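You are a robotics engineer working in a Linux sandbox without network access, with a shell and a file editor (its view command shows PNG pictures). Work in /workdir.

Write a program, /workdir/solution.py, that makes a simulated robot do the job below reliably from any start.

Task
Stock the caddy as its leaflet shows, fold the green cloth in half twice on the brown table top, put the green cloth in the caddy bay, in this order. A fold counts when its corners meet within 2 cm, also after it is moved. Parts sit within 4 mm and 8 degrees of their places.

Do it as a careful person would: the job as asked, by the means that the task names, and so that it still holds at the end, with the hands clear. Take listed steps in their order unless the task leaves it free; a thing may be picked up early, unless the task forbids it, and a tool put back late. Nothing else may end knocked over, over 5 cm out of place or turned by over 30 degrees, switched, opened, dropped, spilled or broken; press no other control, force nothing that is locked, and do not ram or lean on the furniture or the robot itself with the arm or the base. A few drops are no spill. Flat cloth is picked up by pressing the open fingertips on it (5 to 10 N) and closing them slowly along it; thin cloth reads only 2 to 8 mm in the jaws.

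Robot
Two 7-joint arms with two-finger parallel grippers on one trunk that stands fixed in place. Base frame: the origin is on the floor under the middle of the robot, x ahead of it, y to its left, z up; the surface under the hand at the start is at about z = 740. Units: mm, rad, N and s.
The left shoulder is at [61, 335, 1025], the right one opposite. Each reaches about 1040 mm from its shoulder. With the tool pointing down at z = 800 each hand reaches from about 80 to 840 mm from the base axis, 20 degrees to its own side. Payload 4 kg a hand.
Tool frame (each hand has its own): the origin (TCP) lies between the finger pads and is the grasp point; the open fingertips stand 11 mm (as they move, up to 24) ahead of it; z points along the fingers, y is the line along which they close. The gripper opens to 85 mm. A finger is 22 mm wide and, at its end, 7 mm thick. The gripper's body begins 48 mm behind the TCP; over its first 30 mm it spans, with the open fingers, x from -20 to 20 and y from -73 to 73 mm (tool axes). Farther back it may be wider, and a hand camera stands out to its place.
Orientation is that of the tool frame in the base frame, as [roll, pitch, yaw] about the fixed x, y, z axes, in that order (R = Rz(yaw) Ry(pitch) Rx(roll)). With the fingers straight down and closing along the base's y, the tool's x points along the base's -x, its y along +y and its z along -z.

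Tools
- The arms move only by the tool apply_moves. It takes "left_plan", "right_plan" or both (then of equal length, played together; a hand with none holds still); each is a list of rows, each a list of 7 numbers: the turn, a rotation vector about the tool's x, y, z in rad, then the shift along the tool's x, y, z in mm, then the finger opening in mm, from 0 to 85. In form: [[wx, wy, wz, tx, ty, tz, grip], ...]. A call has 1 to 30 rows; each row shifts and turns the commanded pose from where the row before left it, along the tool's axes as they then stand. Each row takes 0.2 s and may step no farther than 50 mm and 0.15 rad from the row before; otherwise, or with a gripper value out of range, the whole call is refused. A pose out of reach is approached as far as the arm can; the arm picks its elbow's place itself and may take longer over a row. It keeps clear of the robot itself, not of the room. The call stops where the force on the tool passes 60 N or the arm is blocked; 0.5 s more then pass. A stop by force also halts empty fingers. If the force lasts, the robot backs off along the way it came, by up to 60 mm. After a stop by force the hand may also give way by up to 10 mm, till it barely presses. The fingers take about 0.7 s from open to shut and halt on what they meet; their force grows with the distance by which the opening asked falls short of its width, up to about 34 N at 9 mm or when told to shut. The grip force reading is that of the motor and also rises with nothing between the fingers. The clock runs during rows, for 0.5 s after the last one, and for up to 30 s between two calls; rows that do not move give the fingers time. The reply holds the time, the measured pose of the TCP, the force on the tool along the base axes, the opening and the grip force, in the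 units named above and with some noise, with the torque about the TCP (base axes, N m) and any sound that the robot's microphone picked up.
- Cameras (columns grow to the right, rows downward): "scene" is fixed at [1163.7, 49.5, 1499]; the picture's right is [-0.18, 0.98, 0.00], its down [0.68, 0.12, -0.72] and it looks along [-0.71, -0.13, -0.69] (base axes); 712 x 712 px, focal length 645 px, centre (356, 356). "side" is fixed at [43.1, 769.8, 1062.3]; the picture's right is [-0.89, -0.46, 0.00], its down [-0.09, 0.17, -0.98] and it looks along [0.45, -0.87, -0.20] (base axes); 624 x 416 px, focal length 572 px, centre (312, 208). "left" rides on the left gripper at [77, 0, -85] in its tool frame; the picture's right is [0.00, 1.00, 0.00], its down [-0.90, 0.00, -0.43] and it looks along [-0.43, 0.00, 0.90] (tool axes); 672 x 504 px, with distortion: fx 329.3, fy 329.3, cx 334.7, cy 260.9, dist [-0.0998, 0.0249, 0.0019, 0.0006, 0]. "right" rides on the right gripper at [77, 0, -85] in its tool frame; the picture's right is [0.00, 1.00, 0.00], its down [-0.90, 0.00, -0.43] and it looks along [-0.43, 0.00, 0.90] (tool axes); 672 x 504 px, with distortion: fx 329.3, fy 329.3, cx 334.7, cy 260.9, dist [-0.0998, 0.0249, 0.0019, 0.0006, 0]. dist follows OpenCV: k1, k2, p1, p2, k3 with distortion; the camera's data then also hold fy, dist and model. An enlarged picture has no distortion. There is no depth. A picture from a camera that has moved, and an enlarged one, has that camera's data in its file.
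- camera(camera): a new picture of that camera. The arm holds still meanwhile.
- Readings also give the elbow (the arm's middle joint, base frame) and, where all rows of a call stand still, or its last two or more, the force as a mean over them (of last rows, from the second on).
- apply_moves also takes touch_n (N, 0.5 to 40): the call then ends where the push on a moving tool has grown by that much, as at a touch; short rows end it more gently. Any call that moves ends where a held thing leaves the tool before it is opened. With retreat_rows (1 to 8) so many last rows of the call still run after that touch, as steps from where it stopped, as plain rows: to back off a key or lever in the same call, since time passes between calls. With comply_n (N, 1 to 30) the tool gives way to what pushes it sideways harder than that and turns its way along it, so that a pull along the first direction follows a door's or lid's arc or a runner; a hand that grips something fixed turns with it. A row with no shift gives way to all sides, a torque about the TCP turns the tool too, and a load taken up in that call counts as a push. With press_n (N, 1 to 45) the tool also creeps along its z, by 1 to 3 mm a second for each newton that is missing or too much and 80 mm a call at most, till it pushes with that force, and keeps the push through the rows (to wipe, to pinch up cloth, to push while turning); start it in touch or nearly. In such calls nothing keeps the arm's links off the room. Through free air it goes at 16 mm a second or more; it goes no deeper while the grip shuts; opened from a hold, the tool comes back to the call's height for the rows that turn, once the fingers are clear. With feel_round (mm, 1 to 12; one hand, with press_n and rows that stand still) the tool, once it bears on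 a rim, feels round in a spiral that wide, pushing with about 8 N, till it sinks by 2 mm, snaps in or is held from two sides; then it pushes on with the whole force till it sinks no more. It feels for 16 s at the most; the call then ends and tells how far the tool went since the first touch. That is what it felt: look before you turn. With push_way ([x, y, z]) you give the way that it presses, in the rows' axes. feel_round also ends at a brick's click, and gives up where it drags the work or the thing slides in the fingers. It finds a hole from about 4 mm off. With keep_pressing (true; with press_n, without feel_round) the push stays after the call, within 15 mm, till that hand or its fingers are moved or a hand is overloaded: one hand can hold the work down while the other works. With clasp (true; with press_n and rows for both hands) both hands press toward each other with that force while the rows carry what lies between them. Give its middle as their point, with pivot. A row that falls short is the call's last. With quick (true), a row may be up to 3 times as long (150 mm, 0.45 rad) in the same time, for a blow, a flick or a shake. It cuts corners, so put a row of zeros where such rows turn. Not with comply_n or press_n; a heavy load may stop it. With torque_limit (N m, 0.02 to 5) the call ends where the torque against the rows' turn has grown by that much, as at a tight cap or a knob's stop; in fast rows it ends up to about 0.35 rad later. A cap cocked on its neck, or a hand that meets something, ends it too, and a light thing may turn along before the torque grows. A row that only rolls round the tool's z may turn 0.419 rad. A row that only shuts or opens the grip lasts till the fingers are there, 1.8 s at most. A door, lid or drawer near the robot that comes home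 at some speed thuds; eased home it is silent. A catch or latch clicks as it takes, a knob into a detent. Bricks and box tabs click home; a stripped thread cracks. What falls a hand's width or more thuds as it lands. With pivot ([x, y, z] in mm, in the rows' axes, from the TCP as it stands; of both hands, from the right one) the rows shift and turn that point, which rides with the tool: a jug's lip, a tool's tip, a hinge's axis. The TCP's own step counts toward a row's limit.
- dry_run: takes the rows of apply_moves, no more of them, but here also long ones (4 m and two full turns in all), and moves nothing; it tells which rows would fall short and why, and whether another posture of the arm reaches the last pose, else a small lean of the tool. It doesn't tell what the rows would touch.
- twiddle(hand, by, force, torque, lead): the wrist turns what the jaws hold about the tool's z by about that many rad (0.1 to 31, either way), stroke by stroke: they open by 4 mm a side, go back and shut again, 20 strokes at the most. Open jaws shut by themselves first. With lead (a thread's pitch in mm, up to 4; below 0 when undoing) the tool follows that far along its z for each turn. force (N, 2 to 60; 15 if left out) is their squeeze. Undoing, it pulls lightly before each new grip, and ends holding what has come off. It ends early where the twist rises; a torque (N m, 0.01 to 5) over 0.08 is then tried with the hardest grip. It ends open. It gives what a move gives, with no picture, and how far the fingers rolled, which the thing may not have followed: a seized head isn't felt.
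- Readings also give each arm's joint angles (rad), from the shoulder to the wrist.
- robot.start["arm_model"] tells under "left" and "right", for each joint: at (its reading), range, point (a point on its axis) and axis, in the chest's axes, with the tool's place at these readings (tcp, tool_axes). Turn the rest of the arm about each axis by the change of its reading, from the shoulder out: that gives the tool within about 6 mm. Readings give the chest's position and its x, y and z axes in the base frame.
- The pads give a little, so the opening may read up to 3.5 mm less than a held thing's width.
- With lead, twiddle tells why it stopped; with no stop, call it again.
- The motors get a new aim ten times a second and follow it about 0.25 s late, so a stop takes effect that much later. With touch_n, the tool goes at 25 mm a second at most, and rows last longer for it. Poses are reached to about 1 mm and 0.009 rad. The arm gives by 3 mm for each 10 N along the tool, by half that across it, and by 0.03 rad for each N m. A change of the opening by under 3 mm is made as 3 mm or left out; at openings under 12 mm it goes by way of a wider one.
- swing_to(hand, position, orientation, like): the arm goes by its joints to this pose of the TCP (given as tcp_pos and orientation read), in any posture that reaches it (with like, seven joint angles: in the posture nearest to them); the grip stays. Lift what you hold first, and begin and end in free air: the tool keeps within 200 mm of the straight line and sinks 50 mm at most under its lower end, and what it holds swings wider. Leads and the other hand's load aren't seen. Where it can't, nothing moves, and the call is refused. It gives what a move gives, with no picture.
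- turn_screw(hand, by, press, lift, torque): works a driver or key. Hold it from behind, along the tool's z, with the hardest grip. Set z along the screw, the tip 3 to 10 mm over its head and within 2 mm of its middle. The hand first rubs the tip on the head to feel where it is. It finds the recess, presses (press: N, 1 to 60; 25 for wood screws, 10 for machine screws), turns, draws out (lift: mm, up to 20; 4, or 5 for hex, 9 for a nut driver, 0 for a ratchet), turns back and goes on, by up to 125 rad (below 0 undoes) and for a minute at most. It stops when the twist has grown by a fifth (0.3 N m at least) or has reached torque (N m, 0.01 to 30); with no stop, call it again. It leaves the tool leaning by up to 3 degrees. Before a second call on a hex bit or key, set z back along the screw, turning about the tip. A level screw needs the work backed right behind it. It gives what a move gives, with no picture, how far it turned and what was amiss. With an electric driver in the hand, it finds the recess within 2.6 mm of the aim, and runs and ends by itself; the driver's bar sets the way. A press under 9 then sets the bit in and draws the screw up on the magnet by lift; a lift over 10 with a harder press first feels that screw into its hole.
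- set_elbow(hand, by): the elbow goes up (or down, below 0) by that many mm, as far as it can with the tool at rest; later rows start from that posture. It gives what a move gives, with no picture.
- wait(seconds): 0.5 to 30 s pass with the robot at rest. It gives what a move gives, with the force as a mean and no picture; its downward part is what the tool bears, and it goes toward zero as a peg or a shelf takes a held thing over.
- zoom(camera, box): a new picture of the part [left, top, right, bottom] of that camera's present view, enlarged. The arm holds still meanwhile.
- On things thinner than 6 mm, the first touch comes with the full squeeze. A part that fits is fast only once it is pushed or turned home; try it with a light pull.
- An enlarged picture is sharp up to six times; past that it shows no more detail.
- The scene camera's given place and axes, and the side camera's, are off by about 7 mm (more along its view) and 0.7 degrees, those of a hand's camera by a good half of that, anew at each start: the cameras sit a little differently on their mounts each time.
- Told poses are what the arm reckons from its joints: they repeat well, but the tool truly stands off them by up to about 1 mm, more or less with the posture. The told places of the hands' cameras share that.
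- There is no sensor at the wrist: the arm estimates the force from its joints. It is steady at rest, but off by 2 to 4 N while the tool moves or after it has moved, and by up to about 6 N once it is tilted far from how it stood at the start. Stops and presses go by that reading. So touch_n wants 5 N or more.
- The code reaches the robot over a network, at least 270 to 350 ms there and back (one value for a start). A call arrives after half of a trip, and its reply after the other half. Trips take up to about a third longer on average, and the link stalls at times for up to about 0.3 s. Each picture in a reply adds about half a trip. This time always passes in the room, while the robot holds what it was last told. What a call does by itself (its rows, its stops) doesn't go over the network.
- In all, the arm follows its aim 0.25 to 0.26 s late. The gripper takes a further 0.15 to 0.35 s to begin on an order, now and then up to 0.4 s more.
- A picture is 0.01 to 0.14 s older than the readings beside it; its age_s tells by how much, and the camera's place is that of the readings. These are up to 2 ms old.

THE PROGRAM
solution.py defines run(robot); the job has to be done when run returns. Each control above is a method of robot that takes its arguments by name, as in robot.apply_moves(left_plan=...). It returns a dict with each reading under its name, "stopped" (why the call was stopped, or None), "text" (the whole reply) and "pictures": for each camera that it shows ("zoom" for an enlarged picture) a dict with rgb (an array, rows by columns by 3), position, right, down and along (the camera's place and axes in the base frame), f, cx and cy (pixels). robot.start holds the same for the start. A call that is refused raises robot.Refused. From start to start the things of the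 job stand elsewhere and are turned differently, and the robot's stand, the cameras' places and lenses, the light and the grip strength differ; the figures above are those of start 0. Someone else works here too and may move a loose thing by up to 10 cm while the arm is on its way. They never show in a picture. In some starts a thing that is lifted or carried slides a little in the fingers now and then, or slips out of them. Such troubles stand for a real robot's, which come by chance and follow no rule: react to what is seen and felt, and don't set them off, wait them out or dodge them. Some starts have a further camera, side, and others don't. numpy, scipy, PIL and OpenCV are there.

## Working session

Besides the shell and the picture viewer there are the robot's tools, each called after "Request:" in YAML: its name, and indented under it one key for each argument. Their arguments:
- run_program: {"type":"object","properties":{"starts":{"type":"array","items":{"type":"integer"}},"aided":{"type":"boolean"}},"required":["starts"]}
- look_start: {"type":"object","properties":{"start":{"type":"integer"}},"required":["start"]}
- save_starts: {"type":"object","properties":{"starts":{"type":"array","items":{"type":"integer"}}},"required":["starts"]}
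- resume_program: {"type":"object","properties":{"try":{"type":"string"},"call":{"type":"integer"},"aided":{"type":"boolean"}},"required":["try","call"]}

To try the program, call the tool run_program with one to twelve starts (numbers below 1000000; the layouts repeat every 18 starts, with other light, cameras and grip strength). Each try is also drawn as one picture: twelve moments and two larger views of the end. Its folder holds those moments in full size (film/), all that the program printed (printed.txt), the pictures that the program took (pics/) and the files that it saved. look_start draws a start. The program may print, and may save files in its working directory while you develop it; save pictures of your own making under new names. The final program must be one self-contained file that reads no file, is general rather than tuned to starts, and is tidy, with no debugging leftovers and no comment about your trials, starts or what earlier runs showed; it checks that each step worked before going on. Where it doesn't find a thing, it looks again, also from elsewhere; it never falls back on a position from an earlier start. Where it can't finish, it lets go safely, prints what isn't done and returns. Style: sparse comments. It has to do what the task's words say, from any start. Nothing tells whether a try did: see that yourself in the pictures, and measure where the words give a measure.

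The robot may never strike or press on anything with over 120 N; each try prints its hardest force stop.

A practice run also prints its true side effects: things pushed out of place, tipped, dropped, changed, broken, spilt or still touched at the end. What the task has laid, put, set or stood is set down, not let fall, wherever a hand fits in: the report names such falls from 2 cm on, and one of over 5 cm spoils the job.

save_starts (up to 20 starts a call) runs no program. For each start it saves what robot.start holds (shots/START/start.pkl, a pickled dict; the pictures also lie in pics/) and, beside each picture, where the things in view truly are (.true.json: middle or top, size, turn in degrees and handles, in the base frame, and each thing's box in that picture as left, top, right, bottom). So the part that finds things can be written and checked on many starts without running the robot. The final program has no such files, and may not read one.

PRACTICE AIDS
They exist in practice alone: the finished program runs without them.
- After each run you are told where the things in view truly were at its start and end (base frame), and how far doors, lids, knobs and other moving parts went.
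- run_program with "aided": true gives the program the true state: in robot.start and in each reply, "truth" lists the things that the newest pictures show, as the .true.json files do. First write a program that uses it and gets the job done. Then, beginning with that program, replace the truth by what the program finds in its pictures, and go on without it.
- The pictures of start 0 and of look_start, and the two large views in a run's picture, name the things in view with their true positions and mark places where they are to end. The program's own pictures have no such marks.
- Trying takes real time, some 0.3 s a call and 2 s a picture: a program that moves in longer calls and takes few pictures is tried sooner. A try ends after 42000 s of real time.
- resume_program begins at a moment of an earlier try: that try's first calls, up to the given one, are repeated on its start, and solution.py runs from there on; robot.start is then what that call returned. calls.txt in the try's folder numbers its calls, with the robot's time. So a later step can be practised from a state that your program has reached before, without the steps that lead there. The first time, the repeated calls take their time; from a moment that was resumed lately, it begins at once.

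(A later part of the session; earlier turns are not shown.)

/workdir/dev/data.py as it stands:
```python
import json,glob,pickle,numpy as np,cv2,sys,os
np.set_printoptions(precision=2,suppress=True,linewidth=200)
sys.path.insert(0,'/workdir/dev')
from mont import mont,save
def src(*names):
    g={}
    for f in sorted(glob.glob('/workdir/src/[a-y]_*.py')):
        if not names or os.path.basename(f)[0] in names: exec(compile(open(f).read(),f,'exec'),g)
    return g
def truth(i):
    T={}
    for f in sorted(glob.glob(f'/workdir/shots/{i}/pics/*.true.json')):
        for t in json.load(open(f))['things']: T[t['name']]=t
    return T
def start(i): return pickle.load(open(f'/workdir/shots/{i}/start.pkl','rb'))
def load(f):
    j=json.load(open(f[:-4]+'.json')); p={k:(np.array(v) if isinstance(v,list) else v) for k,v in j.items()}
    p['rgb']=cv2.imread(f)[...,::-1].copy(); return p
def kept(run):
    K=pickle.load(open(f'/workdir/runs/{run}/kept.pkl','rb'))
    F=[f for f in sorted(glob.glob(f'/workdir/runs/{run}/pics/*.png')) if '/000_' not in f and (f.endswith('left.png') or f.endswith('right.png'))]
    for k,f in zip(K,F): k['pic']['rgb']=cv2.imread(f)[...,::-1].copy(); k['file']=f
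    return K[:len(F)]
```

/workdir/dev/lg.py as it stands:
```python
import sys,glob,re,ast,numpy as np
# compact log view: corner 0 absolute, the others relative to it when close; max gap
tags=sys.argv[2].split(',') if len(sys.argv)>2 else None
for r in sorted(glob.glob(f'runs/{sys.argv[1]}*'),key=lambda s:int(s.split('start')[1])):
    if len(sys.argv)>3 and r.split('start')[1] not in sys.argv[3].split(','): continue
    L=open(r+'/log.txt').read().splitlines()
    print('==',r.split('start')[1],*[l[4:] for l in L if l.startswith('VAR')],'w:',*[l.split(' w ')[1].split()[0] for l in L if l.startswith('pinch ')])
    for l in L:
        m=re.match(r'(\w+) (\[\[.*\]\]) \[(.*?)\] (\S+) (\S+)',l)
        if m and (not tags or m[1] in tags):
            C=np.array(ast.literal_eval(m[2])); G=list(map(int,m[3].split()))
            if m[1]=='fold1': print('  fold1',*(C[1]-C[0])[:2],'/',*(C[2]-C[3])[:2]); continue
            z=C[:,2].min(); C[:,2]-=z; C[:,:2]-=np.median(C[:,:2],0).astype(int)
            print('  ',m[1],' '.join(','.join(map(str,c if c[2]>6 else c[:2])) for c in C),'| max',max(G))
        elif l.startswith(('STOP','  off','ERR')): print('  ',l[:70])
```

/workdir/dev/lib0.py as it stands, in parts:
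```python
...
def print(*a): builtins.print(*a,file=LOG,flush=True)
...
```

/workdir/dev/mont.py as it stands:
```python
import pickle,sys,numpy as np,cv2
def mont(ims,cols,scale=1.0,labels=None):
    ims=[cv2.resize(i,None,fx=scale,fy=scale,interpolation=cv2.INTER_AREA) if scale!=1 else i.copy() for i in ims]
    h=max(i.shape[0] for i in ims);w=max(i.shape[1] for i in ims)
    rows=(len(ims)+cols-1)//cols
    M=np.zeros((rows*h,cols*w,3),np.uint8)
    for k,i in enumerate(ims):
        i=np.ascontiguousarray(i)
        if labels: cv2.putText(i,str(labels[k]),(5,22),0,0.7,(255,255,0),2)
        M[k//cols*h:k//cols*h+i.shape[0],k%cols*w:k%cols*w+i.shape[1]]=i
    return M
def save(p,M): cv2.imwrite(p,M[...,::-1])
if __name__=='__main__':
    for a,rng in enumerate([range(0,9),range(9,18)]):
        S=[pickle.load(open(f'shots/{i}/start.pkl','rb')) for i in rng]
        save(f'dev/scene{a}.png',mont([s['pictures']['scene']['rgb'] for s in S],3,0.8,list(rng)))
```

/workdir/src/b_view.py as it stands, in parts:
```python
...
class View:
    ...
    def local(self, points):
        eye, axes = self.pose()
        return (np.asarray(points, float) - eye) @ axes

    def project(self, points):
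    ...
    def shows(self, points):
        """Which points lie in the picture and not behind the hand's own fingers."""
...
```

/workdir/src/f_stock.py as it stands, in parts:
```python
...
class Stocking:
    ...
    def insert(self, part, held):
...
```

```bash
cd /workdir && python3 dev/lg.py 013 fold1,fold2,Adone; grep -h "stocked t" runs/013*/log.txt; grep -h -o "^fold[12].*" runs/013*/log.txt | sed 's/.*\] //' | head -30; nproc
```

```text
== 37 1 a1 o2 w: 2.4 2.8 4.4
  fold1 34 23 / 14 20
   fold2 -27,-27,11 4,9,12 10,10 -4,-9 | max 53
   ERR Mishap('the cloth is partly hidden') Traceback (most recent call l
== 38 2 a6 o4 w: 2.5 2.0 5.3 9.2 6.4
  fold1 2 10 / 1 9
   fold2 -1,-2,17 -2,4,9 2,2 1,-7 | max 18
   Adone 1,-6,18 -5,6,8 0,3 0,-3 | max 19
== 39 3 a1 o1 w:
   STOP stopped in row 18 (right hand): the held thing left the tool; the
   ERR Failed('the roller sleeve could not be seated') Traceback (most re
== 40 4 a4 o1 w:
   STOP stopped in row 12 (right hand): the held thing left the tool; the
   ERR Failed('the roller sleeve could not be seated') Traceback (most re
== 41 5 a4 o2 w: 3.2 2.8 7.1
  fold1 1 9 / 0 8
   fold2 -3,-3,17 -7,7 4,3 4,-5 | max 18
   ERR Mishap('the cloth is partly hidden') Traceback (most recent call l
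== 43 7 a5 o3 w: 2.2 2.2 6.1 5.8 7.2
  fold1 1 10 / -1 9
   fold2 -2,-3,15 -4,3,7 3,4 4,-5 | max 16
   Adone -1,-2,14 -5,3 2,4 3,-4 | max 15
== 45 9 a2 o4 w: 2.9 3.2 7.2 7.2 8.3
   STOP stopped in row 5 (right hand): the force on the tool changed by a
   STOP stopped in row 3 (right hand): it sank and bears again, or is hel
   STOP stopped in row 4 (right hand): the force on the tool changed by a
   STOP stopped in row 6 (right hand): the force on the tool changed by a
   STOP stopped in row 3 (right hand): it sank and bears again, or is hel
  fold1 2 10 / -1 8
   fold2 -1,-2,15 -2,2,8 2,6 3,-2 | max 16
   Adone 9,-25,16 0,-6,7 1,6 -5,21 | max 51
== 48 12 a3 o2 w: 2.3 2.3 5.9 4.0 11.2
  fold1 2 9 / 1 8
   fold2 -1,-6,19 -2,3,8 3,6 2,-2 | max 22
   Adone 8,-18,19 -3,0,8 0,8 0,0 | max 33
== 49 13 a3 o1 w: 2.4 2.8 6.8 3.6 6.8
  fold1 2 10 / 0 9
   fold2 -1,-9,16 -4,4,8 1,5 2,-4 | max 21
   Adone 3,-9,16 -3,-1,8 0,8 0,1 | max 23
== 50 14 a2 o3 w: 2.4 2.0 9.2 4.4 4.0
   STOP stopped in row 12 (right hand): the held thing left the tool; the
  fold1 8 11 / 0 10
   fold2 60,-151 -5,2,9 0,9 0,-2 | max 171
   Adone 79,-140 1,-3,10 -1,14 0,4 | max 174
== 51 15 a5 o4 w: 2.8 2.8 6.8 4.0 6.8
  fold1 1 9 / 0 8
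   fold2 1,-12,24 -2,4,8 0,5 1,-3 | max 29
   Adone 9,-12,12 -3,2,7 0,6 0,-2 | max 23
== 53 17 a6 o3 w: 2.4 2.0 4.8 7.2 3.6
  fold1 1 10 / -1 8
   fold2 -1,-9,16 -5,5,9 2,5 3,-4 | max 21
   Adone 9,-17,14 -5,-1,8 -1,10 1,2 | max 32
stocked t 94.7 wall 342
stocked t 105.5 wall 414
stocked t 92.6 wall 410
stocked t 94.5 wall 416
stocked t 238.2 wall 1223
stocked t 94.9 wall 348
stocked t 92.0 wall 341
stocked t 121.6 wall 524
stocked t 100.8 wall 381
stocked t 92.8 wall 331
757.0 0.57 t 146.1 wall 782
783.0 0.29 t 174.2 wall 1025
757.0 0.55 t 162.3 wall 937
770.0 0.28 t 191.1 wall 1182
758.0 0.54 t 142.8 wall 910
767.0 0.28 t 170.6 wall 1180
757.0 0.54 t 145.4 wall 909
767.0 0.27 t 173.6 wall 1173
757.0 0.54 t 285.2 wall 1602
768.0 0.27 t 312.9 wall 1846
758.0 0.54 t 145.7 wall 793
768.0 0.28 t 174.0 wall 1043
757.0 0.54 t 147.1 wall 822
768.0 0.28 t 175.3 wall 1073
757.0 0.54 t 175.0 wall 1060
774.0 0.34 t 203.0 wall 1281
758.0 0.54 t 151.5 wall 795
768.0 0.27 t 180.2 wall 1042
757.0 0.54 t 150.1 wall 850
767.0 0.28 t 179.2 wall 1093
2
```

```bash
cd /workdir && python3 dev/lg.py 012 fold1,fold2,bay; python3 - <<'E'
import json,glob
f=glob.glob('shots/0/pics/*scene.true.json')[0]
for t in json.load(open(f))['things']: print(t)
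E
```

```text
== 18 w:
== 19 w:
== 20 45 20 -0.04 7 6 0.6 w: 2.5 2.9 6.5 10.4
   STOP stopped in row 5 (right hand): the force on the tool changed by a
   STOP stopped in row 3 (right hand): it sank and bears again, or is hel
  fold1 2 10 / -1 8
   fold2 -1,-2,15 -2,3,7 2,6 3,-3 | max 16
   bay 20,-33,12 -2,-3,7 0,5,12 0,2 | max 43
== 21 w:
== 22 45 20 -0.1 7 6 0.6 w: 2.3 2.9
   STOP stopped in row 4 (right hand): the force on the tool changed by a
   STOP stopped in row 3 (right hand): it sank and bears again, or is hel
== 24 55 14 -0.04 14 4 0.6 w: 2.4 2.9 4.8 8.4
   STOP stopped in row 4 (right hand): the force on the tool changed by a
  fold1 0 10 / -2 8
   fold2 0,-28,18 -7,7,8 1,4 2,-4 | max 37
   bay 7,-17,18 -3,1,10 1,2 -1,-1 | max 26
== 26 w:
== 27 40 5 -0.02 10 5 0.6 w: 2.3 2.3
== 29 45 14 -0.04 14 4 0.6 w: 1.9 2.3 6.5 8.7
   STOP stopped in row 4 (right hand): the force on the tool changed by a
   STOP stopped in row 3 (right hand): it sank and bears again, or is hel
  fold1 0 9 / -1 8
   fold2 -1,-4,16 -6,4,8 1,5 1,-3 | max 18
   bay 14,-20,17 -1,-3 1,9 0,2 | max 35
== 30 45 20 -0.04 7 6 0.6 w: 2.4 2.9
   STOP stopped in row 4 (right hand): the force on the tool changed by a
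== 32 45 20 -0.1 14 4 0.6 w: 2.4 2.7
== 34 w:
{'name': 'blue caddy', 'centre': [570.0, -308.0, 773.0], 'size': [200.0, 325.0, 67.0], 'yaw': -90.0, 'tilt': 0, 'foot_top_z': [740.0, 807.0], 'box': [80, 332, 285, 524]}
{'name': 'filler tub', 'centre': [717.0, -26.0, 761.0], 'size': [49.0, 49.0, 42.0], 'yaw': 116.0, 'tilt': 0, 'foot_top_z': [740.0, 782.0], 'box': [341, 501, 380, 551]}
{'name': 'roller sleeve', 'centre': [703.0, -115.0, 778.0], 'size': [35.0, 33.0, 76.0], 'yaw': -26.0, 'tilt': 0, 'foot_top_z': [740.0, 816.0], 'box': [280, 472, 311, 526]}
{'name': 'stain bottle', 'centre': [401.0, -156.0, 773.0], 'size': [29.0, 29.0, 66.0], 'yaw': 150.0, 'tilt': 0, 'foot_top_z': [740.0, 806.0], 'box': [307, 325, 325, 364]}
{'name': 'green cloth', 'centre': [547.0, 122.0, 741.0], 'corners': [[394.0, 298.0, 741.0], [386.0, -67.0, 741.0], [691.0, -67.0, 741.0], [699.0, 298.0, 741.0]], 'top_z': 743.0, 'own_corners': [[386.0, -67.0, 741.0], [691.0, -67.0, 741.0], [699.0, 298.0, 741.0], [394.0, 298.0, 741.0]], 'lies_open': 1.0, 'box': [334, 358, 613, 562]}
{'name': 'brown table top', 'top': [680.0, 225.0, 740.0], 'size': [1330.0, 680.0], 'yaw': -90.0}
{'name': 'caddy bay', 'top': [605.0, -308.0, 746.0], 'size': [188.0, 243.0], 'yaw': -90.0}
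{'name': 'white mailer right inner wall', 'centre': [490.0, 387.0, 741.0], 'handles': [[490.0, 366.0, 741.0]], 'moves': 'turns', 'axis': [-1.0, 0.0, 0.0], 'pivot': [490.0, 416.0, 741.0], 'now': 0.0, 'shut_open': [90.0, 0.0], 'box': [635, 415, 688, 476]}
{'name': 'white mailer right wall top', 'centre': [490.0, 419.0, 741.0], 'moves': 'turns', 'axis': [-1.0, 0.0, 0.0], 'pivot': [490.0, 423.0, 741.0], 'now': 0.0, 'shut_open': [90.0, 0.0], 'box': [675, 418, 693, 477]}
{'name': 'white mailer right outer wall', 'centre': [490.0, 452.0, 741.0], 'moves': 'turns', 'axis': [-1.0, 0.0, 0.0], 'pivot': [490.0, 482.0, 741.0], 'now': -0.0, 'shut_open': [90.0, 0.0], 'box': [678, 417, 712, 482]}
{'name': 'white mailer right front ear', 'centre': [405.0, 460.0, 741.0], 'handles': [[409.0, 441.0, 741.0]], 'moves': 'turns', 'axis': [-1.0, 0.0, 0.0], 'pivot': [403.0, 485.0, 741.0], 'now': -0.0, 'shut_open': [90.0, 0.0], 'box': [681, 394, 712, 421]}
```

View /workdir/start0/pics/000_scene.png

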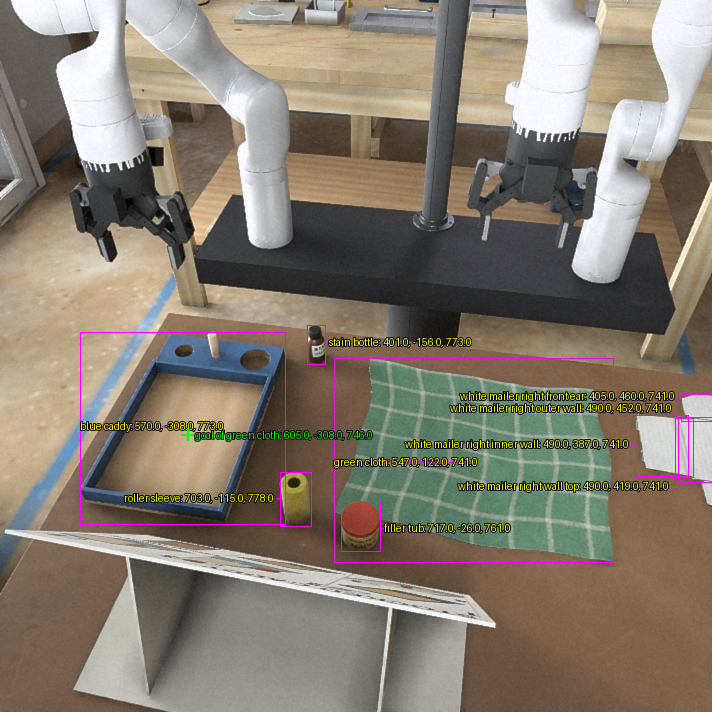

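```bash
cd /workdir && ls runs/013_start51/pics | grep png | tail -22; ls runs/013_start51 runs/013_start51/film; grep -n "" runs/013_start51/log.txt | tail -22 | cut -c1-220
```

```text
041_right.png
047_right.png
050_right.png
052_right.png
056_right.png
060_right.png
066_right.png
070_left.png
073_left.png
076_left.png
080_left.png
081_right.png
095_left.png
109_right.png
114_right.png
117_zoom.png
123_right.png
129_right.png
132_zoom.png
133_zoom.png
137_zoom.png
144_right.png
runs/013_start51:
calls.txt
film
film.png
kept.pkl
log.txt
pics
printed.txt
solution.py

runs/013_start51/film:
00_0s.png
01_26s.png
02_37s.png
03_54s.png
04_71s.png
05_91s.png
06_105s.png
07_127s.png
08_156s.png
09_189s.png
10_211s.png
11_240s.png
35:plan 0.0 [ -80.  360. -746.] [457.2 107.9   0. ] 423.70386256246934
36:  unmoved 5907 0.96570426 0.0
37:  unmoved 6371 0.98217785 0.0
38:pinch left [594.  320.9 765.3] F [-1.5 -1.3  7. ] w 2.8 3.3
39:pinch right [584.   27.4 766.2] F [1.3 0.1 6.9] w 2.8 5.0
40:fold1 [[590, -81, 741], [591, -72, 743], [594, 292, 743], [594, 284, 743]] [  9   8 365 364 373 356] 758.0 0.54 t 151.5 wall 795
41:strip 56077 [-152.7   16.9   -0.4    1.9    0.3    0.4 -152.7    9.3]
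42:pinch left [529.1 -31.9 765.6] F [-0.8 -3.2  9.9] w 6.8 18.4
43:fold2 [[595, 271, 765], [592, 287, 749], [594, 288, 742], [595, 280, 741]] [23  8 26  7 29 11] 768.0 0.27 t 180.2 wall 1042
44:pile 28389 [441.7 115.  603.  109.8 595.9 288.5 443.4 295.7]
45:out 0
46:pinch right [520.3 135.2 768.7] F [ 0.2 -1.1  8.2] w 4.0 32.4
47:Apinch [[601, 277, 755], [592, 290, 749], [595, 291, 743], [595, 283, 742]] [17  8 16  7 19 10] 765.0 0.26 t 196.8 wall 1135
48:Aup [[604, 184, 755], [593, 200, 749], [596, 202, 743], [596, 194, 742]] [20  8 18  7 23 10] 810.0 0.25 t 199.5 wall 1171
49:Adone [[605, 154, 754], [593, 168, 749], [596, 172, 743], [596, 164, 742]] [19  8 18  8 23  9] 767.0 0.28 t 204.4 wall 1224
50:out 0
51:pinch right [536.7 118.9 767.2] F [1.1 3.1 8.9] w 6.8 14.6
52:Opinch [[604, 109, 775], [593, 121, 777], [586, 143, 759], [581, 147, 751]] [16 10 50 29 42 39] 777.0 0.23 t 217.6 wall 1320
53:Oup [[603, 94, 813], [593, 103, 816], [589, 126, 793], [583, 131, 787]] [14 10 49 33 40 42] 816.0 0.23 t 219.7 wall 1353
54:Ohang [[603, 29, 947], [592, 38, 950], [588, 60, 928], [581, 65, 923]] [15 10 49 31 39 40] 950.0 0.11 t 221.7 wall 1393
55:Olaid [[483, -166, 787], [471, -178, 787], [460, -184, 755], [457, -189, 749]] [17  8 51 34 43 42] 788.0 0.25 t 231.3 wall 1587
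56:bay [[459, -164, 767], [453, -176, 766], [452, -182, 747], [455, -184, 747]] [13  4 29 20 28 21] 776.0 0.26 t 233.9 wall 1628
```

```bash
cd /workdir && python3 - <<'E'
import sys; sys.path.insert(0,'dev')
from data import *
I=[]
for s,n in ((51,'109'),(49,None),(43,None),(48,None)):
    r=f'runs/013_start{s}/pics/'
    F=sorted(glob.glob(r+'*.png'))
    k=[i for i,f in enumerate(F) if f.endswith('left.png')][-1]
    I+= [cv2.resize(cv2.imread(F[k+1])[60:400,150:520,::-1],None,fx=1.3,fy=1.3), cv2.imread(F[k+3])[...,::-1]]
I=[cv2.resize(i,None,fx=440/i.shape[0],fy=440/i.shape[0]) for i in I]
save('dev/a.png',mont(I,4,1))
E
```

```text
(no output)
```

View /workdir/dev/a.png

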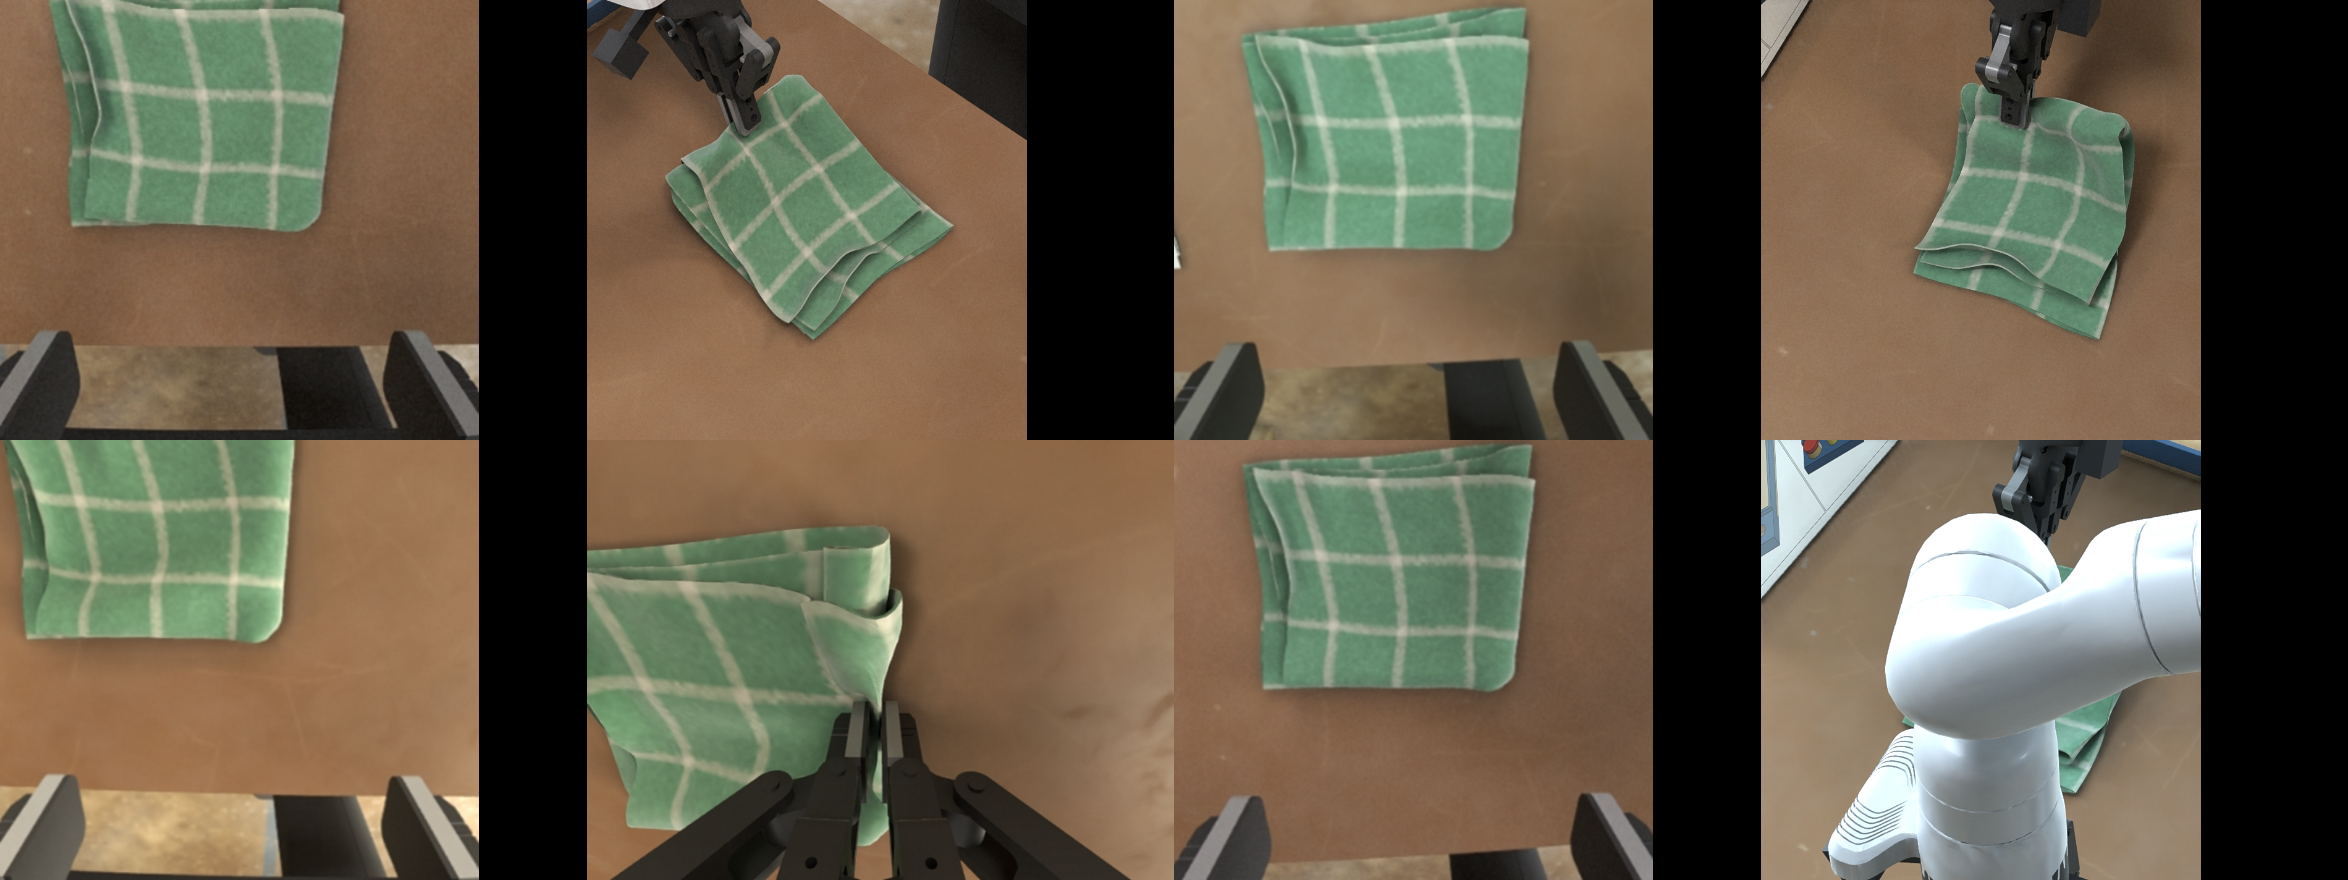

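```bash
cd /workdir && python3 dev/lg.py 010 | cut -c1-110 | head -120; python3 dev/lg.py 012 regrasp,atwall,over,laid,bay 20,24,29; python3 dev/lg.py 013 Apinch,Aup,Opinch,Oup,Ohang,Olaid,bay 38,43,45,51
```

```text
== 0 lift 70 0 0.2 crease w: 1.9 2.7 4.2 4.9 6.8
  fold1 1 11 / -1 8
   pinched -3,-174 3,-146 -1,152 1,146 | max 326
   top 4,-11 -3,-28,35 -9,28 3,10,12 | max 64
   down 3,-17 11,24 -10,-1 -3,1 | max 42
   fold2 3,-17 12,22 -10,-1 -3,1 | max 40
   regrasp 3,-17 14,22 -9,0 -2,1 | max 41
   lifted 4,-2 12,-13,40 -17,12 -4,3,13 | max 52
   laid 16,0 -25,13 5,-14 -4,-1 | max 43
   bay 16,0 -24,13 5,-14 -4,-1 | max 42
   regrasp 16,0 -23,15 5,-14 -4,0 | max 42
   lifted 15,-1 13,2,34 -25,-1 -13,1,15 | max 47
   laid 17,-4 -14,-3 5,6 -4,3 | max 31
   bay 17,-5 -13,-4 4,5 -4,3 | max 30
== 2 lift 70 0 0.2 open w: 2.0 2.8 4.0 4.4 4.4
  fold1 1 12 / -1 9
   pinched 0,-169 7,-142 0,152 1,143 | max 321
   top 7,-12 -6,-37,31 -3,14 3,11,7 | max 60
   down 5,-8 18,24 -5,0 -5,0 | max 35
   fold2 5,-8 18,24 -5,0 -5,1 | max 35
   regrasp 1,-4,22 24,21,13 0,-1 -13,2 | max 43
   lifted -10,3,159 11,26,147 13,-31 -38,-2,136 | max 164
   laid 55,8,17 -43,-53,17 -108,3 43,-4 | max 164
   bay 59,10 -44,-56,15 -107,1 44,-1 | max 166
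   regrasp 50,4,21 -40,-42,25 -104,9 40,-4 | max 155
   lifted 41,9,169 -40,-40,108 -38,17 38,-10,149 | max 187
   laid 57,2,16 -42,-44,16 -132,13,29 42,-2 | max 190
   bay 59,7 -43,-57,16 -135,1,28 43,-2 | max 196
== 3 lift 70 0 0.6 open w: 4.0 2.9 4.0 4.4 4.4
  fold1 1 10 / -1 8
   pinched -4,-174 0,-145 0,148 0,145 | max 322
   top -4,-13 -6,-10,34 4,33,20 4,10,16 | max 51
   down -3,-27 2,12 6,6 -2,-6 | max 40
   fold2 -2,-27 3,11 7,6 -2,-6 | max 39
   regrasp -3,1,13 3,26,31 10,0 -15,-6,13 | max 41
   lifted 7,-13,183 7,19,195 -36,13 -6,-26,184 | max 200
   laid 11,6,8 -11,4,24 -120,-42 23,-4 | max 148
   bay 35,-2 -7,8 -136,-48,15 8,1 | max 178
   regrasp 16,-1 -9,19,19 -130,-36,14 10,0 | max 150
   lifted 18,2,165 -17,28,182 -29,-28 18,-3,163 | max 191
   laid 16,-1,7 -4,19,24 -172,-43,10 5,1 | max 193
   bay 13,3 -3,10,10 -175,-57,9 3,-4 | max 198
== 4 lift 70 0 0.6 crease w: 2.5 2.5 3.6 2.9 4.0
  fold1 2 11 / -1 9
   pinched -10,-164 -6,-147 6,157 8,148 | max 321
   top -5,-4 10,-11,28 -4,14 4,4,8 | max 40
   down -2,-7 12,16 -3,-1 2,2 | max 27
   fold2 -2,-8 12,16 -3,-1 2,2 | max 28
   regrasp -2,-7 12,18 -3,-1 2,2 | max 29
   lifted -3,-27,21 0,-31,42 8,34 0,28,11 | max 78
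   laid -5,2 -22,2 13,-3 6,-16 | max 36
   bay -5,2 -22,3 12,-2 5,-16 | max 35
   regrasp -3,3 -21,6 11,-4 3,-16 | max 34
   lifted 6,-3,10 6,6,27 -6,2 -16,-15 | max 39
   laid 0,-6 -14,6 12,18 1,-10 | max 30
   bay 0,-6 -15,5 12,17 1,-10 | max 30
== 6 lift 60 0 0.6 crease w: 1.9 2.8 7.8 2.5 3.1
  fold1 1 10 / 0 8
   pinched -4,-172 -2,-154 2,161 3,154 | max 333
   top -22,34 10,-38,17 45,-35,23 -10,67 | max 118
   down -35,6 25,-6 43,-5 -24,49 | max 86
   fold2 -35,6 25,-7 43,-6 -24,49 | max 87
   regrasp -36,5 25,-5 43,-5 -25,52 | max 89
   lifted -37,-27 37,-7,51 50,8,35 -50,28 | max 107
   laid 85,-76 -6,48,8 6,56,7 -65,-49 | max 154
   bay 84,-76 -6,48,8 6,57,7 -66,-49 | max 154
   regrasp 96,-84 -5,47,8 5,56 -68,-47 | max 168
   lifted 55,-60 2,65,72 -1,57,51 -51,-57,11 | max 154
   laid 76,-100,9 -17,27 -13,25 14,-26,9 | max 158
   bay 75,-101,8 -16,29 -13,27 13,-27,10 | max 159
== 8 conv 40 60 0.6 crease w: 2.0 2.3 4.0 3.6 3.6
  fold1 1 10 / -1 7
   pinched -9,-168,16 -10,-173,17 9,175 11,168 | max 349
   down -6,-32,28 -30,-5 7,14 8,6 | max 54
   fold2 -6,-9,27 -25,-7 6,16 7,8 | max 39
   regrasp -5,-9,27 -26,-8 6,16 7,9 | max 40
   lifted -2,23,30 -11,13,9 5,-12 2,-17 | max 50
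   laid -24,-5,9 3,25,18 0,-4 0,4 | max 41
   bay -23,-6,9 4,25,18 0,-4 1,4 | max 42
   regrasp -24,-5,9 3,25,18 0,-4 1,4 | max 41
   lifted 22,-15,49 10,12,18 -10,-10,8 -29,9 | max 75
   laid -27,-14,9 -2,15,18 2,-14 16,13 | max 52
   bay -29,-14,11 -2,15,17 2,-14 16,13 | max 54
== 9 lift 60 0 0.4 open w: 2.4 2.9 2.9 6.0 4.8
  fold1 1 10 / -1 8
   pinched -4,-173 -5,-150 4,158 5,151 | max 331
   top -9,-22 -7,-18,23 15,24,13 8,18,11 | max 53
   down 0,-23 1,2 8,7 0,-2 | max 31
   fold2 0,-22 1,1 8,8 0,-1 | max 31
   regrasp -5,-12 7,9,35 2,2,7 -2,-1 | max 43
   lifted -3,-5,19 16,24,37 3,0 -2,1,19 | max 46
   laid -4,1,15 12,-19,34 2,-1 -2,5 | max 42
   bay -11,6 1,-16,10 4,1 0,-1 | max 27
   regrasp -13,8 4,-21,23 2,-3 -2,3,10 | max 39
   lifted -11,19,19 0,-8,26 20,-13 1,7,22 | max 48
   laid -9,11,13 7,-20,14 1,-2 0,1,20 | max 35
   bay -22,5 2,-21 -1,4 7,-4,10 | max 35
== 10 conv 45 76 0.6 crease w: 2.8 2.8 6.8 10.8 6.4
  fold1 2 12 / 0 8
   pinched -14,-179 -7,-174,13 7,183 7,175 | max 363
   down -6,-30,13 -4,-25,27 4,34 4,25 | max 66
   fold2 -7,2,8 -4,2 5,-2 5,-10 | max 19
   regrasp -5,3,7 -4,2 5,-2 5,-10 | max 18
   lifted 14,26,27 -8,20 -2,-20 3,-30 | max 62
   laid -17,-3 10,41,8 4,-2 -4,1 | max 52
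   bay -17,-2 10,41,8 4,-2 -4,1 | max 51
   regrasp -15,-3 13,40,8 4,-2 -3,1 | max 51
   lifted 14,-12,51 9,21,17 -9,-20,29 -10,12 | max 61
   laid -25,-15,14 9,15 -9,-15,17 24,14 | max 59
   bay -25,-15,13 9,15 -8,-15,16 24,14 | max 58
== 11 conv 45 68 0.8 crease w: 2.3 2.6 9.6 10.9 6.3
  fold1 1 10 / -1 8
   pinched -11,-180 -9,-174,9 9,183 10,174 | max 364
   down -3,-26,24 -14,-24,27 3,32 4,24 | max 64
   fold2 -3,-3,21 -9,9,7 3,4 5,-5 | max 23
   regrasp -2,1,15 -8,7 3,0 4,-8 | max 20
   lifted 21,11,30 -3,5,9 3,-4 -10,-25 | max 56
   laid -28,-37 11,7 12,36,25 -11,-8 | max 87
   bay -28,-37 11,7 12,37,25 -11,-8 | max 88
   regrasp -27,-38 11,7,7 10,37,27 -10,-8 | max 88
== 20 45 20 -0.04 7 6 0.6 w: 2.5 2.9 6.5 10.4
   STOP stopped in row 5 (right hand): the force on the tool changed by a
   STOP stopped in row 3 (right hand): it sank and bears again, or is hel
   regrasp 0,-2,14 -4,3,7 0,5 2,-3 | max 15
   atwall 12,-24,17 -4,1,7 0,7 0,-1 | max 37
   over 18,-20,37 -2,-2,8 0,7 0,1 | max 49
   laid 20,-33,12 -2,-3,7 0,5,12 0,2 | max 43
   bay 20,-33,12 -2,-3,7 0,5,12 0,2 | max 43
== 24 55 14 -0.04 14 4 0.6 w: 2.4 2.9 4.8 8.4
   STOP stopped in row 4 (right hand): the force on the tool changed by a
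   regrasp 0,-25,18 -6,8,8 1,4 1,-4 | max 35
   atwall 3,-22,19 -5,5,8 0,4 0,-4 | max 32
   over 5,-4,20 -4,5 1,1 -1,-1 | max 21
   laid 7,-17,17 -3,1,9 2,2 -1,-1 | max 25
   bay 7,-17,18 -3,1,10 1,2 -1,-1 | max 26
== 29 45 14 -0.04 14 4 0.6 w: 1.9 2.3 6.5 8.7
   STOP stopped in row 4 (right hand): the force on the tool changed by a
   STOP stopped in row 3 (right hand): it sank and bears again, or is hel
   regrasp 0,-3,16 -6,3,7 1,3 1,-5 | max 16
   atwall 8,-13,17 -4,2,7 0,6 0,-2 | max 26
   over 13,-8,36 -1,-2,11 1,7 -1,1 | max 41
   laid 14,-20,17 -1,-3 1,9 0,2 | max 35
   bay 14,-20,17 -1,-3 1,9 0,2 | max 35
== 38 2 a6 o4 w: 2.5 2.0 5.3 9.2 6.4
   Apinch 0,-5,18 -4,7,8 1,5 0,-4 | max 19
   Aup 0,-2,14 -4,6,7 1,3 1,-5 | max 14
   Opinch 9,-28,21 2,-11,27 -1,11 -6,15 | max 50
   Oup 4,-30,22 -1,-13,30 2,13 -5,19 | max 54
   Ohang 3,-32,19 -1,-15,27 1,14 -6,19 | max 55
   Olaid 25,7,34 4,1,35 -4,-2 -8,-6 | max 49
   bay 1,10,17 -3,1,13 -1,-1 4,-3 | max 22
== 43 7 a5 o3 w: 2.2 2.2 6.1 5.8 7.2
   Apinch -2,-2,15 -4,2 2,3 4,-6 | max 17
   Aup -1,-3,15 -5,3 2,4 3,-5 | max 16
   Opinch -5,-20,24 -1,11,19 1,6 11,-6 | max 35
   Oup -2,-17,34 -1,14,26 2,10,13 12,-9 | max 38
   Ohang -2,-18,28 -1,14,17 2,10 14,-9 | max 37
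   Olaid -12,-1,29 14,-3,10 12,1 -29,37 | max 60
   bay -15,-12,16 15,-1 15,0 -39,44 | max 70
== 45 9 a2 o4 w: 2.9 3.2 7.2 7.2 8.3
   STOP stopped in row 5 (right hand): the force on the tool changed by a
   STOP stopped in row 3 (right hand): it sank and bears again, or is hel
   STOP stopped in row 4 (right hand): the force on the tool changed by a
   STOP stopped in row 6 (right hand): the force on the tool changed by a
   STOP stopped in row 3 (right hand): it sank and bears again, or is hel
   Apinch 7,-23,18 -1,-3,8 1,7 -2,4 | max 35
   Aup 10,-22,11 0,-6 1,7 -5,21 | max 47
   Opinch 12,-19,24 1,-4,19 -1,4,27 -24,25 | max 62
   Oup 13,-16,26 1,-5,34 -1,5,43 -31,32 | max 70
   Ohang 14,-17,20 2,-7,32 -1,6,41 -29,28 | max 65
   Olaid -22,-12,30 -4,-2,30 4,1,38 28,33 | max 74
   bay -8,-11,14 -6,-2,7 7,1 21,13 | max 40
== 51 15 a5 o4 w: 2.8 2.8 6.8 4.0 6.8
   Apinch 6,-9,13 -3,4,7 0,5 0,-3 | max 19
   Aup 8,-13,13 -3,3,7 0,5 0,-3 | max 23
   Opinch 15,-23,24 4,-11,26 -3,11,8 -8,15 | max 50
   Oup 12,-20,26 2,-11,29 -2,12 -8,17 | max 49
   Ohang 13,-20,24 2,-11,27 -2,11 -9,16 | max 49
   Olaid 18,15,38 6,3,38 -5,-3 -8,-8 | max 51
   bay 5,15,20 -1,3,19 -2,-3 1,-5 | max 29
```

```bash
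cd /workdir && for s in 40 49 50 39; do echo == $s; grep -n -B7 -A6 "left the tool" runs/013_start$s/log.txt | cut -c1-170; done; tail -30 runs/013_start40/printed.txt | cut -c1-300
```

```text
== 40
15-  caddy [ 0.2 -0.6  0. ]
16-  down False [0.4 0.1 0.9] [-3.  -1.2 -0.8]
17-   sits 1.00 [0.6 0.1 0.3] filler pic 10 err [0.7 0.5 0.3] tilt 0 t 69.7
18-   measure 0.70 0.92 roller pic 11 err [-0.9  1.2 -0. ] tilt 0 t 77.2
19-   measure 0.63 0.92 roller pic 12 err [-1.2  1.2 -0. ] tilt 0 t 78.9
20-grip roller sleeve 34.7 31.2 lean [-0.1  0.  -0. ] yaw 6.02
21-   measure 0.50 0.52 roller pic 13 err [-0.6  1.7 -0. ] tilt 0 t 84.3
22:STOP stopped in row 12 (right hand): the held thing left the tool; the commanded pose is now the measured one
23:MISHAP a move was stopped: stopped in row 12 (right hand): the held thing left the tool; the commanded pose is now the measured one
24-   spot [0. 1. 0.] roller pic 17 err [  0.2 -38.5  38. ] tilt 90 t 102.0
25-   spot [0. 0. 1.] stain  pic 17 err [-0.7  0.2  0. ] tilt 0 t 102.0
26-   measure 0.17 0.06 roller pic 18 err [ -3.1 -27.   38. ] tilt 90 t 110.9
27-MISHAP the roller sleeve is not where it was
28-   spot [0. 1. 0.] roller pic 22 err [ -0.3 -38.3  38. ] tilt 90 t 125.3
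29-   spot [0. 0. 1.] stain  pic 22 err [-0.3  0.5  0. ] tilt 0 t 125.3
== 49
== 50
12-  caddy [0.1 0.1 0. ]
13-  down False [-0.1 -0.3  0.2] [ 1.2  2.2 -1.7]
14-   sits 1.00 [ 0.6 -0.1  0.2] filler pic 7 err [ 0.2 -0.6  0.2] tilt 0 t 49.6
15-   measure 0.82 0.91 roller pic 8 err [ 0.6 -0.   0. ] tilt 0 t 52.9
16-   measure 0.83 0.88 roller pic 9 err [0.6 0.1 0. ] tilt 0 t 54.4
17-grip roller sleeve 34.0 44.0 lean [-0.5  0.   0. ] yaw 3.14
18-   measure 0.71 0.72 roller pic 10 err [0.9 0.2 0. ] tilt 0 t 59.7
19:STOP stopped in row 12 (right hand): the held thing left the tool; the commanded pose is now the measured one
20:MISHAP a move was stopped: stopped in row 12 (right hand): the held thing left the tool; the commanded pose is now the measured one
21-   spot [0. 0. 1.] roller pic 14 err [ 0.3 -0.9  0. ] tilt 0 t 78.1
22-   spot [0. 0. 1.] stain  pic 14 err [-0.2  0.   0. ] tilt 0 t 78.1
23-   measure 0.65 0.95 roller pic 15 err [ 0.7 -0.1  0. ] tilt 0 t 82.2
24-   measure 0.55 0.95 roller pic 16 err [ 0.9 -0.2  0. ] tilt 0 t 83.8
25-grip roller sleeve 34.8 44.0 lean [-0. -0.  0.] yaw 3.4
26-   measure 0.33 0.74 roller pic 17 err [ 0.8 -0.   0. ] tilt 0 t 89.2
== 39
24-  caddy None
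25-  in hand [ 0.9 -0.  -0.2] [-0.1  0.6 -0. ] 0.89 34.4
26-   held roller pic 19 err [ 0.4 -1.4  0.1] tilt 0 t 104.7
27-  caddy None
28-  in hand [ 3.5  0.  -0.2] [-0.4  2.9 -0.1] 0.95 33.2
29-   held roller pic 23 err [ 0.1 -3.5  0.8] tilt 2 t 123.2
30-  caddy None
31:STOP stopped in row 18 (right hand): the held thing left the tool; the commanded pose is now the measured one
32:MISHAP a move was stopped: stopped in row 18 (right hand): the held thing left the tool; the commanded pose is now the measured one
33-   spot [0.7 0.7 0. ] roller pic 30 err [-26.5 -27.7  38. ] tilt 90 t 154.2
34-   spot [0. 0. 1.] stain  pic 30 err [0.  0.3 0. ] tilt 0 t 154.2
35-   measure 0.13 -0.14 roller pic 31 err [-29.4 -27.1  38. ] tilt 90 t 158.6
36-MISHAP the roller sleeve is not where it was
37-   spot [0.7 0.7 0. ] roller pic 35 err [-26.2 -27.8  38. ] tilt 90 t 173.6
38-   spot [0. 0. 1.] stain  pic 35 err [0.7 0.3 0. ] tilt 0 t 173.6
```

```bash
cd /workdir && for s in 40 50; do echo == $s; grep -n -i "left the tool" -B3 -A1 runs/013_start$s/calls.txt | cut -c1-400; cat runs/013_start$s/printed.txt | head; done; python3 - <<'E'
import sys; sys.path.insert(0,'dev')
from data import *
for s,a,b in ((40,12,16),(50,9,13)):
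    K=kept(f'013_start{s}')
    for k in K[a:b]: print(s,k['file'][-13:],k['time'],k['pos'],k['width'],k['truth'].get('roller sleeve',{}).get('centre'),k['truth'].get('roller sleeve',{}).get('tilt'))
    print(K[0]['truth']['blue caddy'])
E
```

```text
== 40
== 50
40 043_right.png 78.9 [ 652.6 -204.5  858.4] 52.0 [653.0, -205.0, 778.0] 0
40 047_right.png 84.3 [ 651.7 -203.2  808.4] 34.7 [653.0, -204.0, 778.0] 0
40 050_right.png 88.1 [ 540.7 -272.1  886.8] 22.1 [635.0, -181.0, 757.0] 90
40 055_right.png 93.5 [ 651.9 -234.4 1055.2] 52.0 [643.0, -181.0, 757.0] 90
{'name': 'blue caddy', 'centre': [513.0, -364.0, 773.0], 'size': [200.0, 325.0, 67.0], 'yaw': -91.0, 'tilt': 0, 'foot_top_z': [740.0, 807.0]}
50 033_right.png 54.4 [ 830.3 -105.6  862. ] 52.0 [829.0, -107.0, 778.0] 0
50 037_right.png 59.7 [ 828.5 -107.5  806.8] 34.0 [829.0, -108.0, 778.0] 0
50 040_right.png 63.2 [ 588.5 -244.   896. ] 22.0 [648.0, -213.0, 784.0] 0
50 046_right.png 69.9 [ 643.7 -138.3 1055. ] 52.0 [648.0, -213.0, 784.0] 0
{'name': 'blue caddy', 'centre': [668.0, -266.0, 773.0], 'size': [200.0, 325.0, 67.0], 'yaw': -90.0, 'tilt': 0, 'foot_top_z': [740.0, 807.0]}
```

```bash
cd /workdir && python3 - <<'E'
import sys; sys.path.insert(0,'dev')
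from data import *
g=src('a','b','c','d')
I=[]
for s in (38,41,45,53):
    K=kept(f'013_start{s}')
    for nm in ('filler tub','stain bottle'):
        best=[]
        for k in K[:18]:
            t=k['truth'].get(nm)
            if not t or k['hand']!='right': continue
            v=g['View'](k['pic'],k['mount'],k['width']); c=np.array(t['centre'])
            if not v.shows(c): continue
            d=c-v.eye; ang=np.degrees(np.arctan2(np.hypot(*d[:2]),-d[2])); 
            best.append((ang-np.linalg.norm(d)/12,v,c))
        best.sort(key=lambda b:-b[0])
        for _,v,c in best[:2]:
            u=v.project(c); r=55*v.focal[0]/v.local(c)[2]
            I.append(cv2.resize(cv2.getRectSubPix(v.rgb,(int(2*r),int(2*r)),tuple(map(float,u))).astype(np.uint8),(220,220),interpolation=cv2.INTER_CUBIC))
save('dev/a.png',mont(I,8,1))
E
```

```text
(no output)
```

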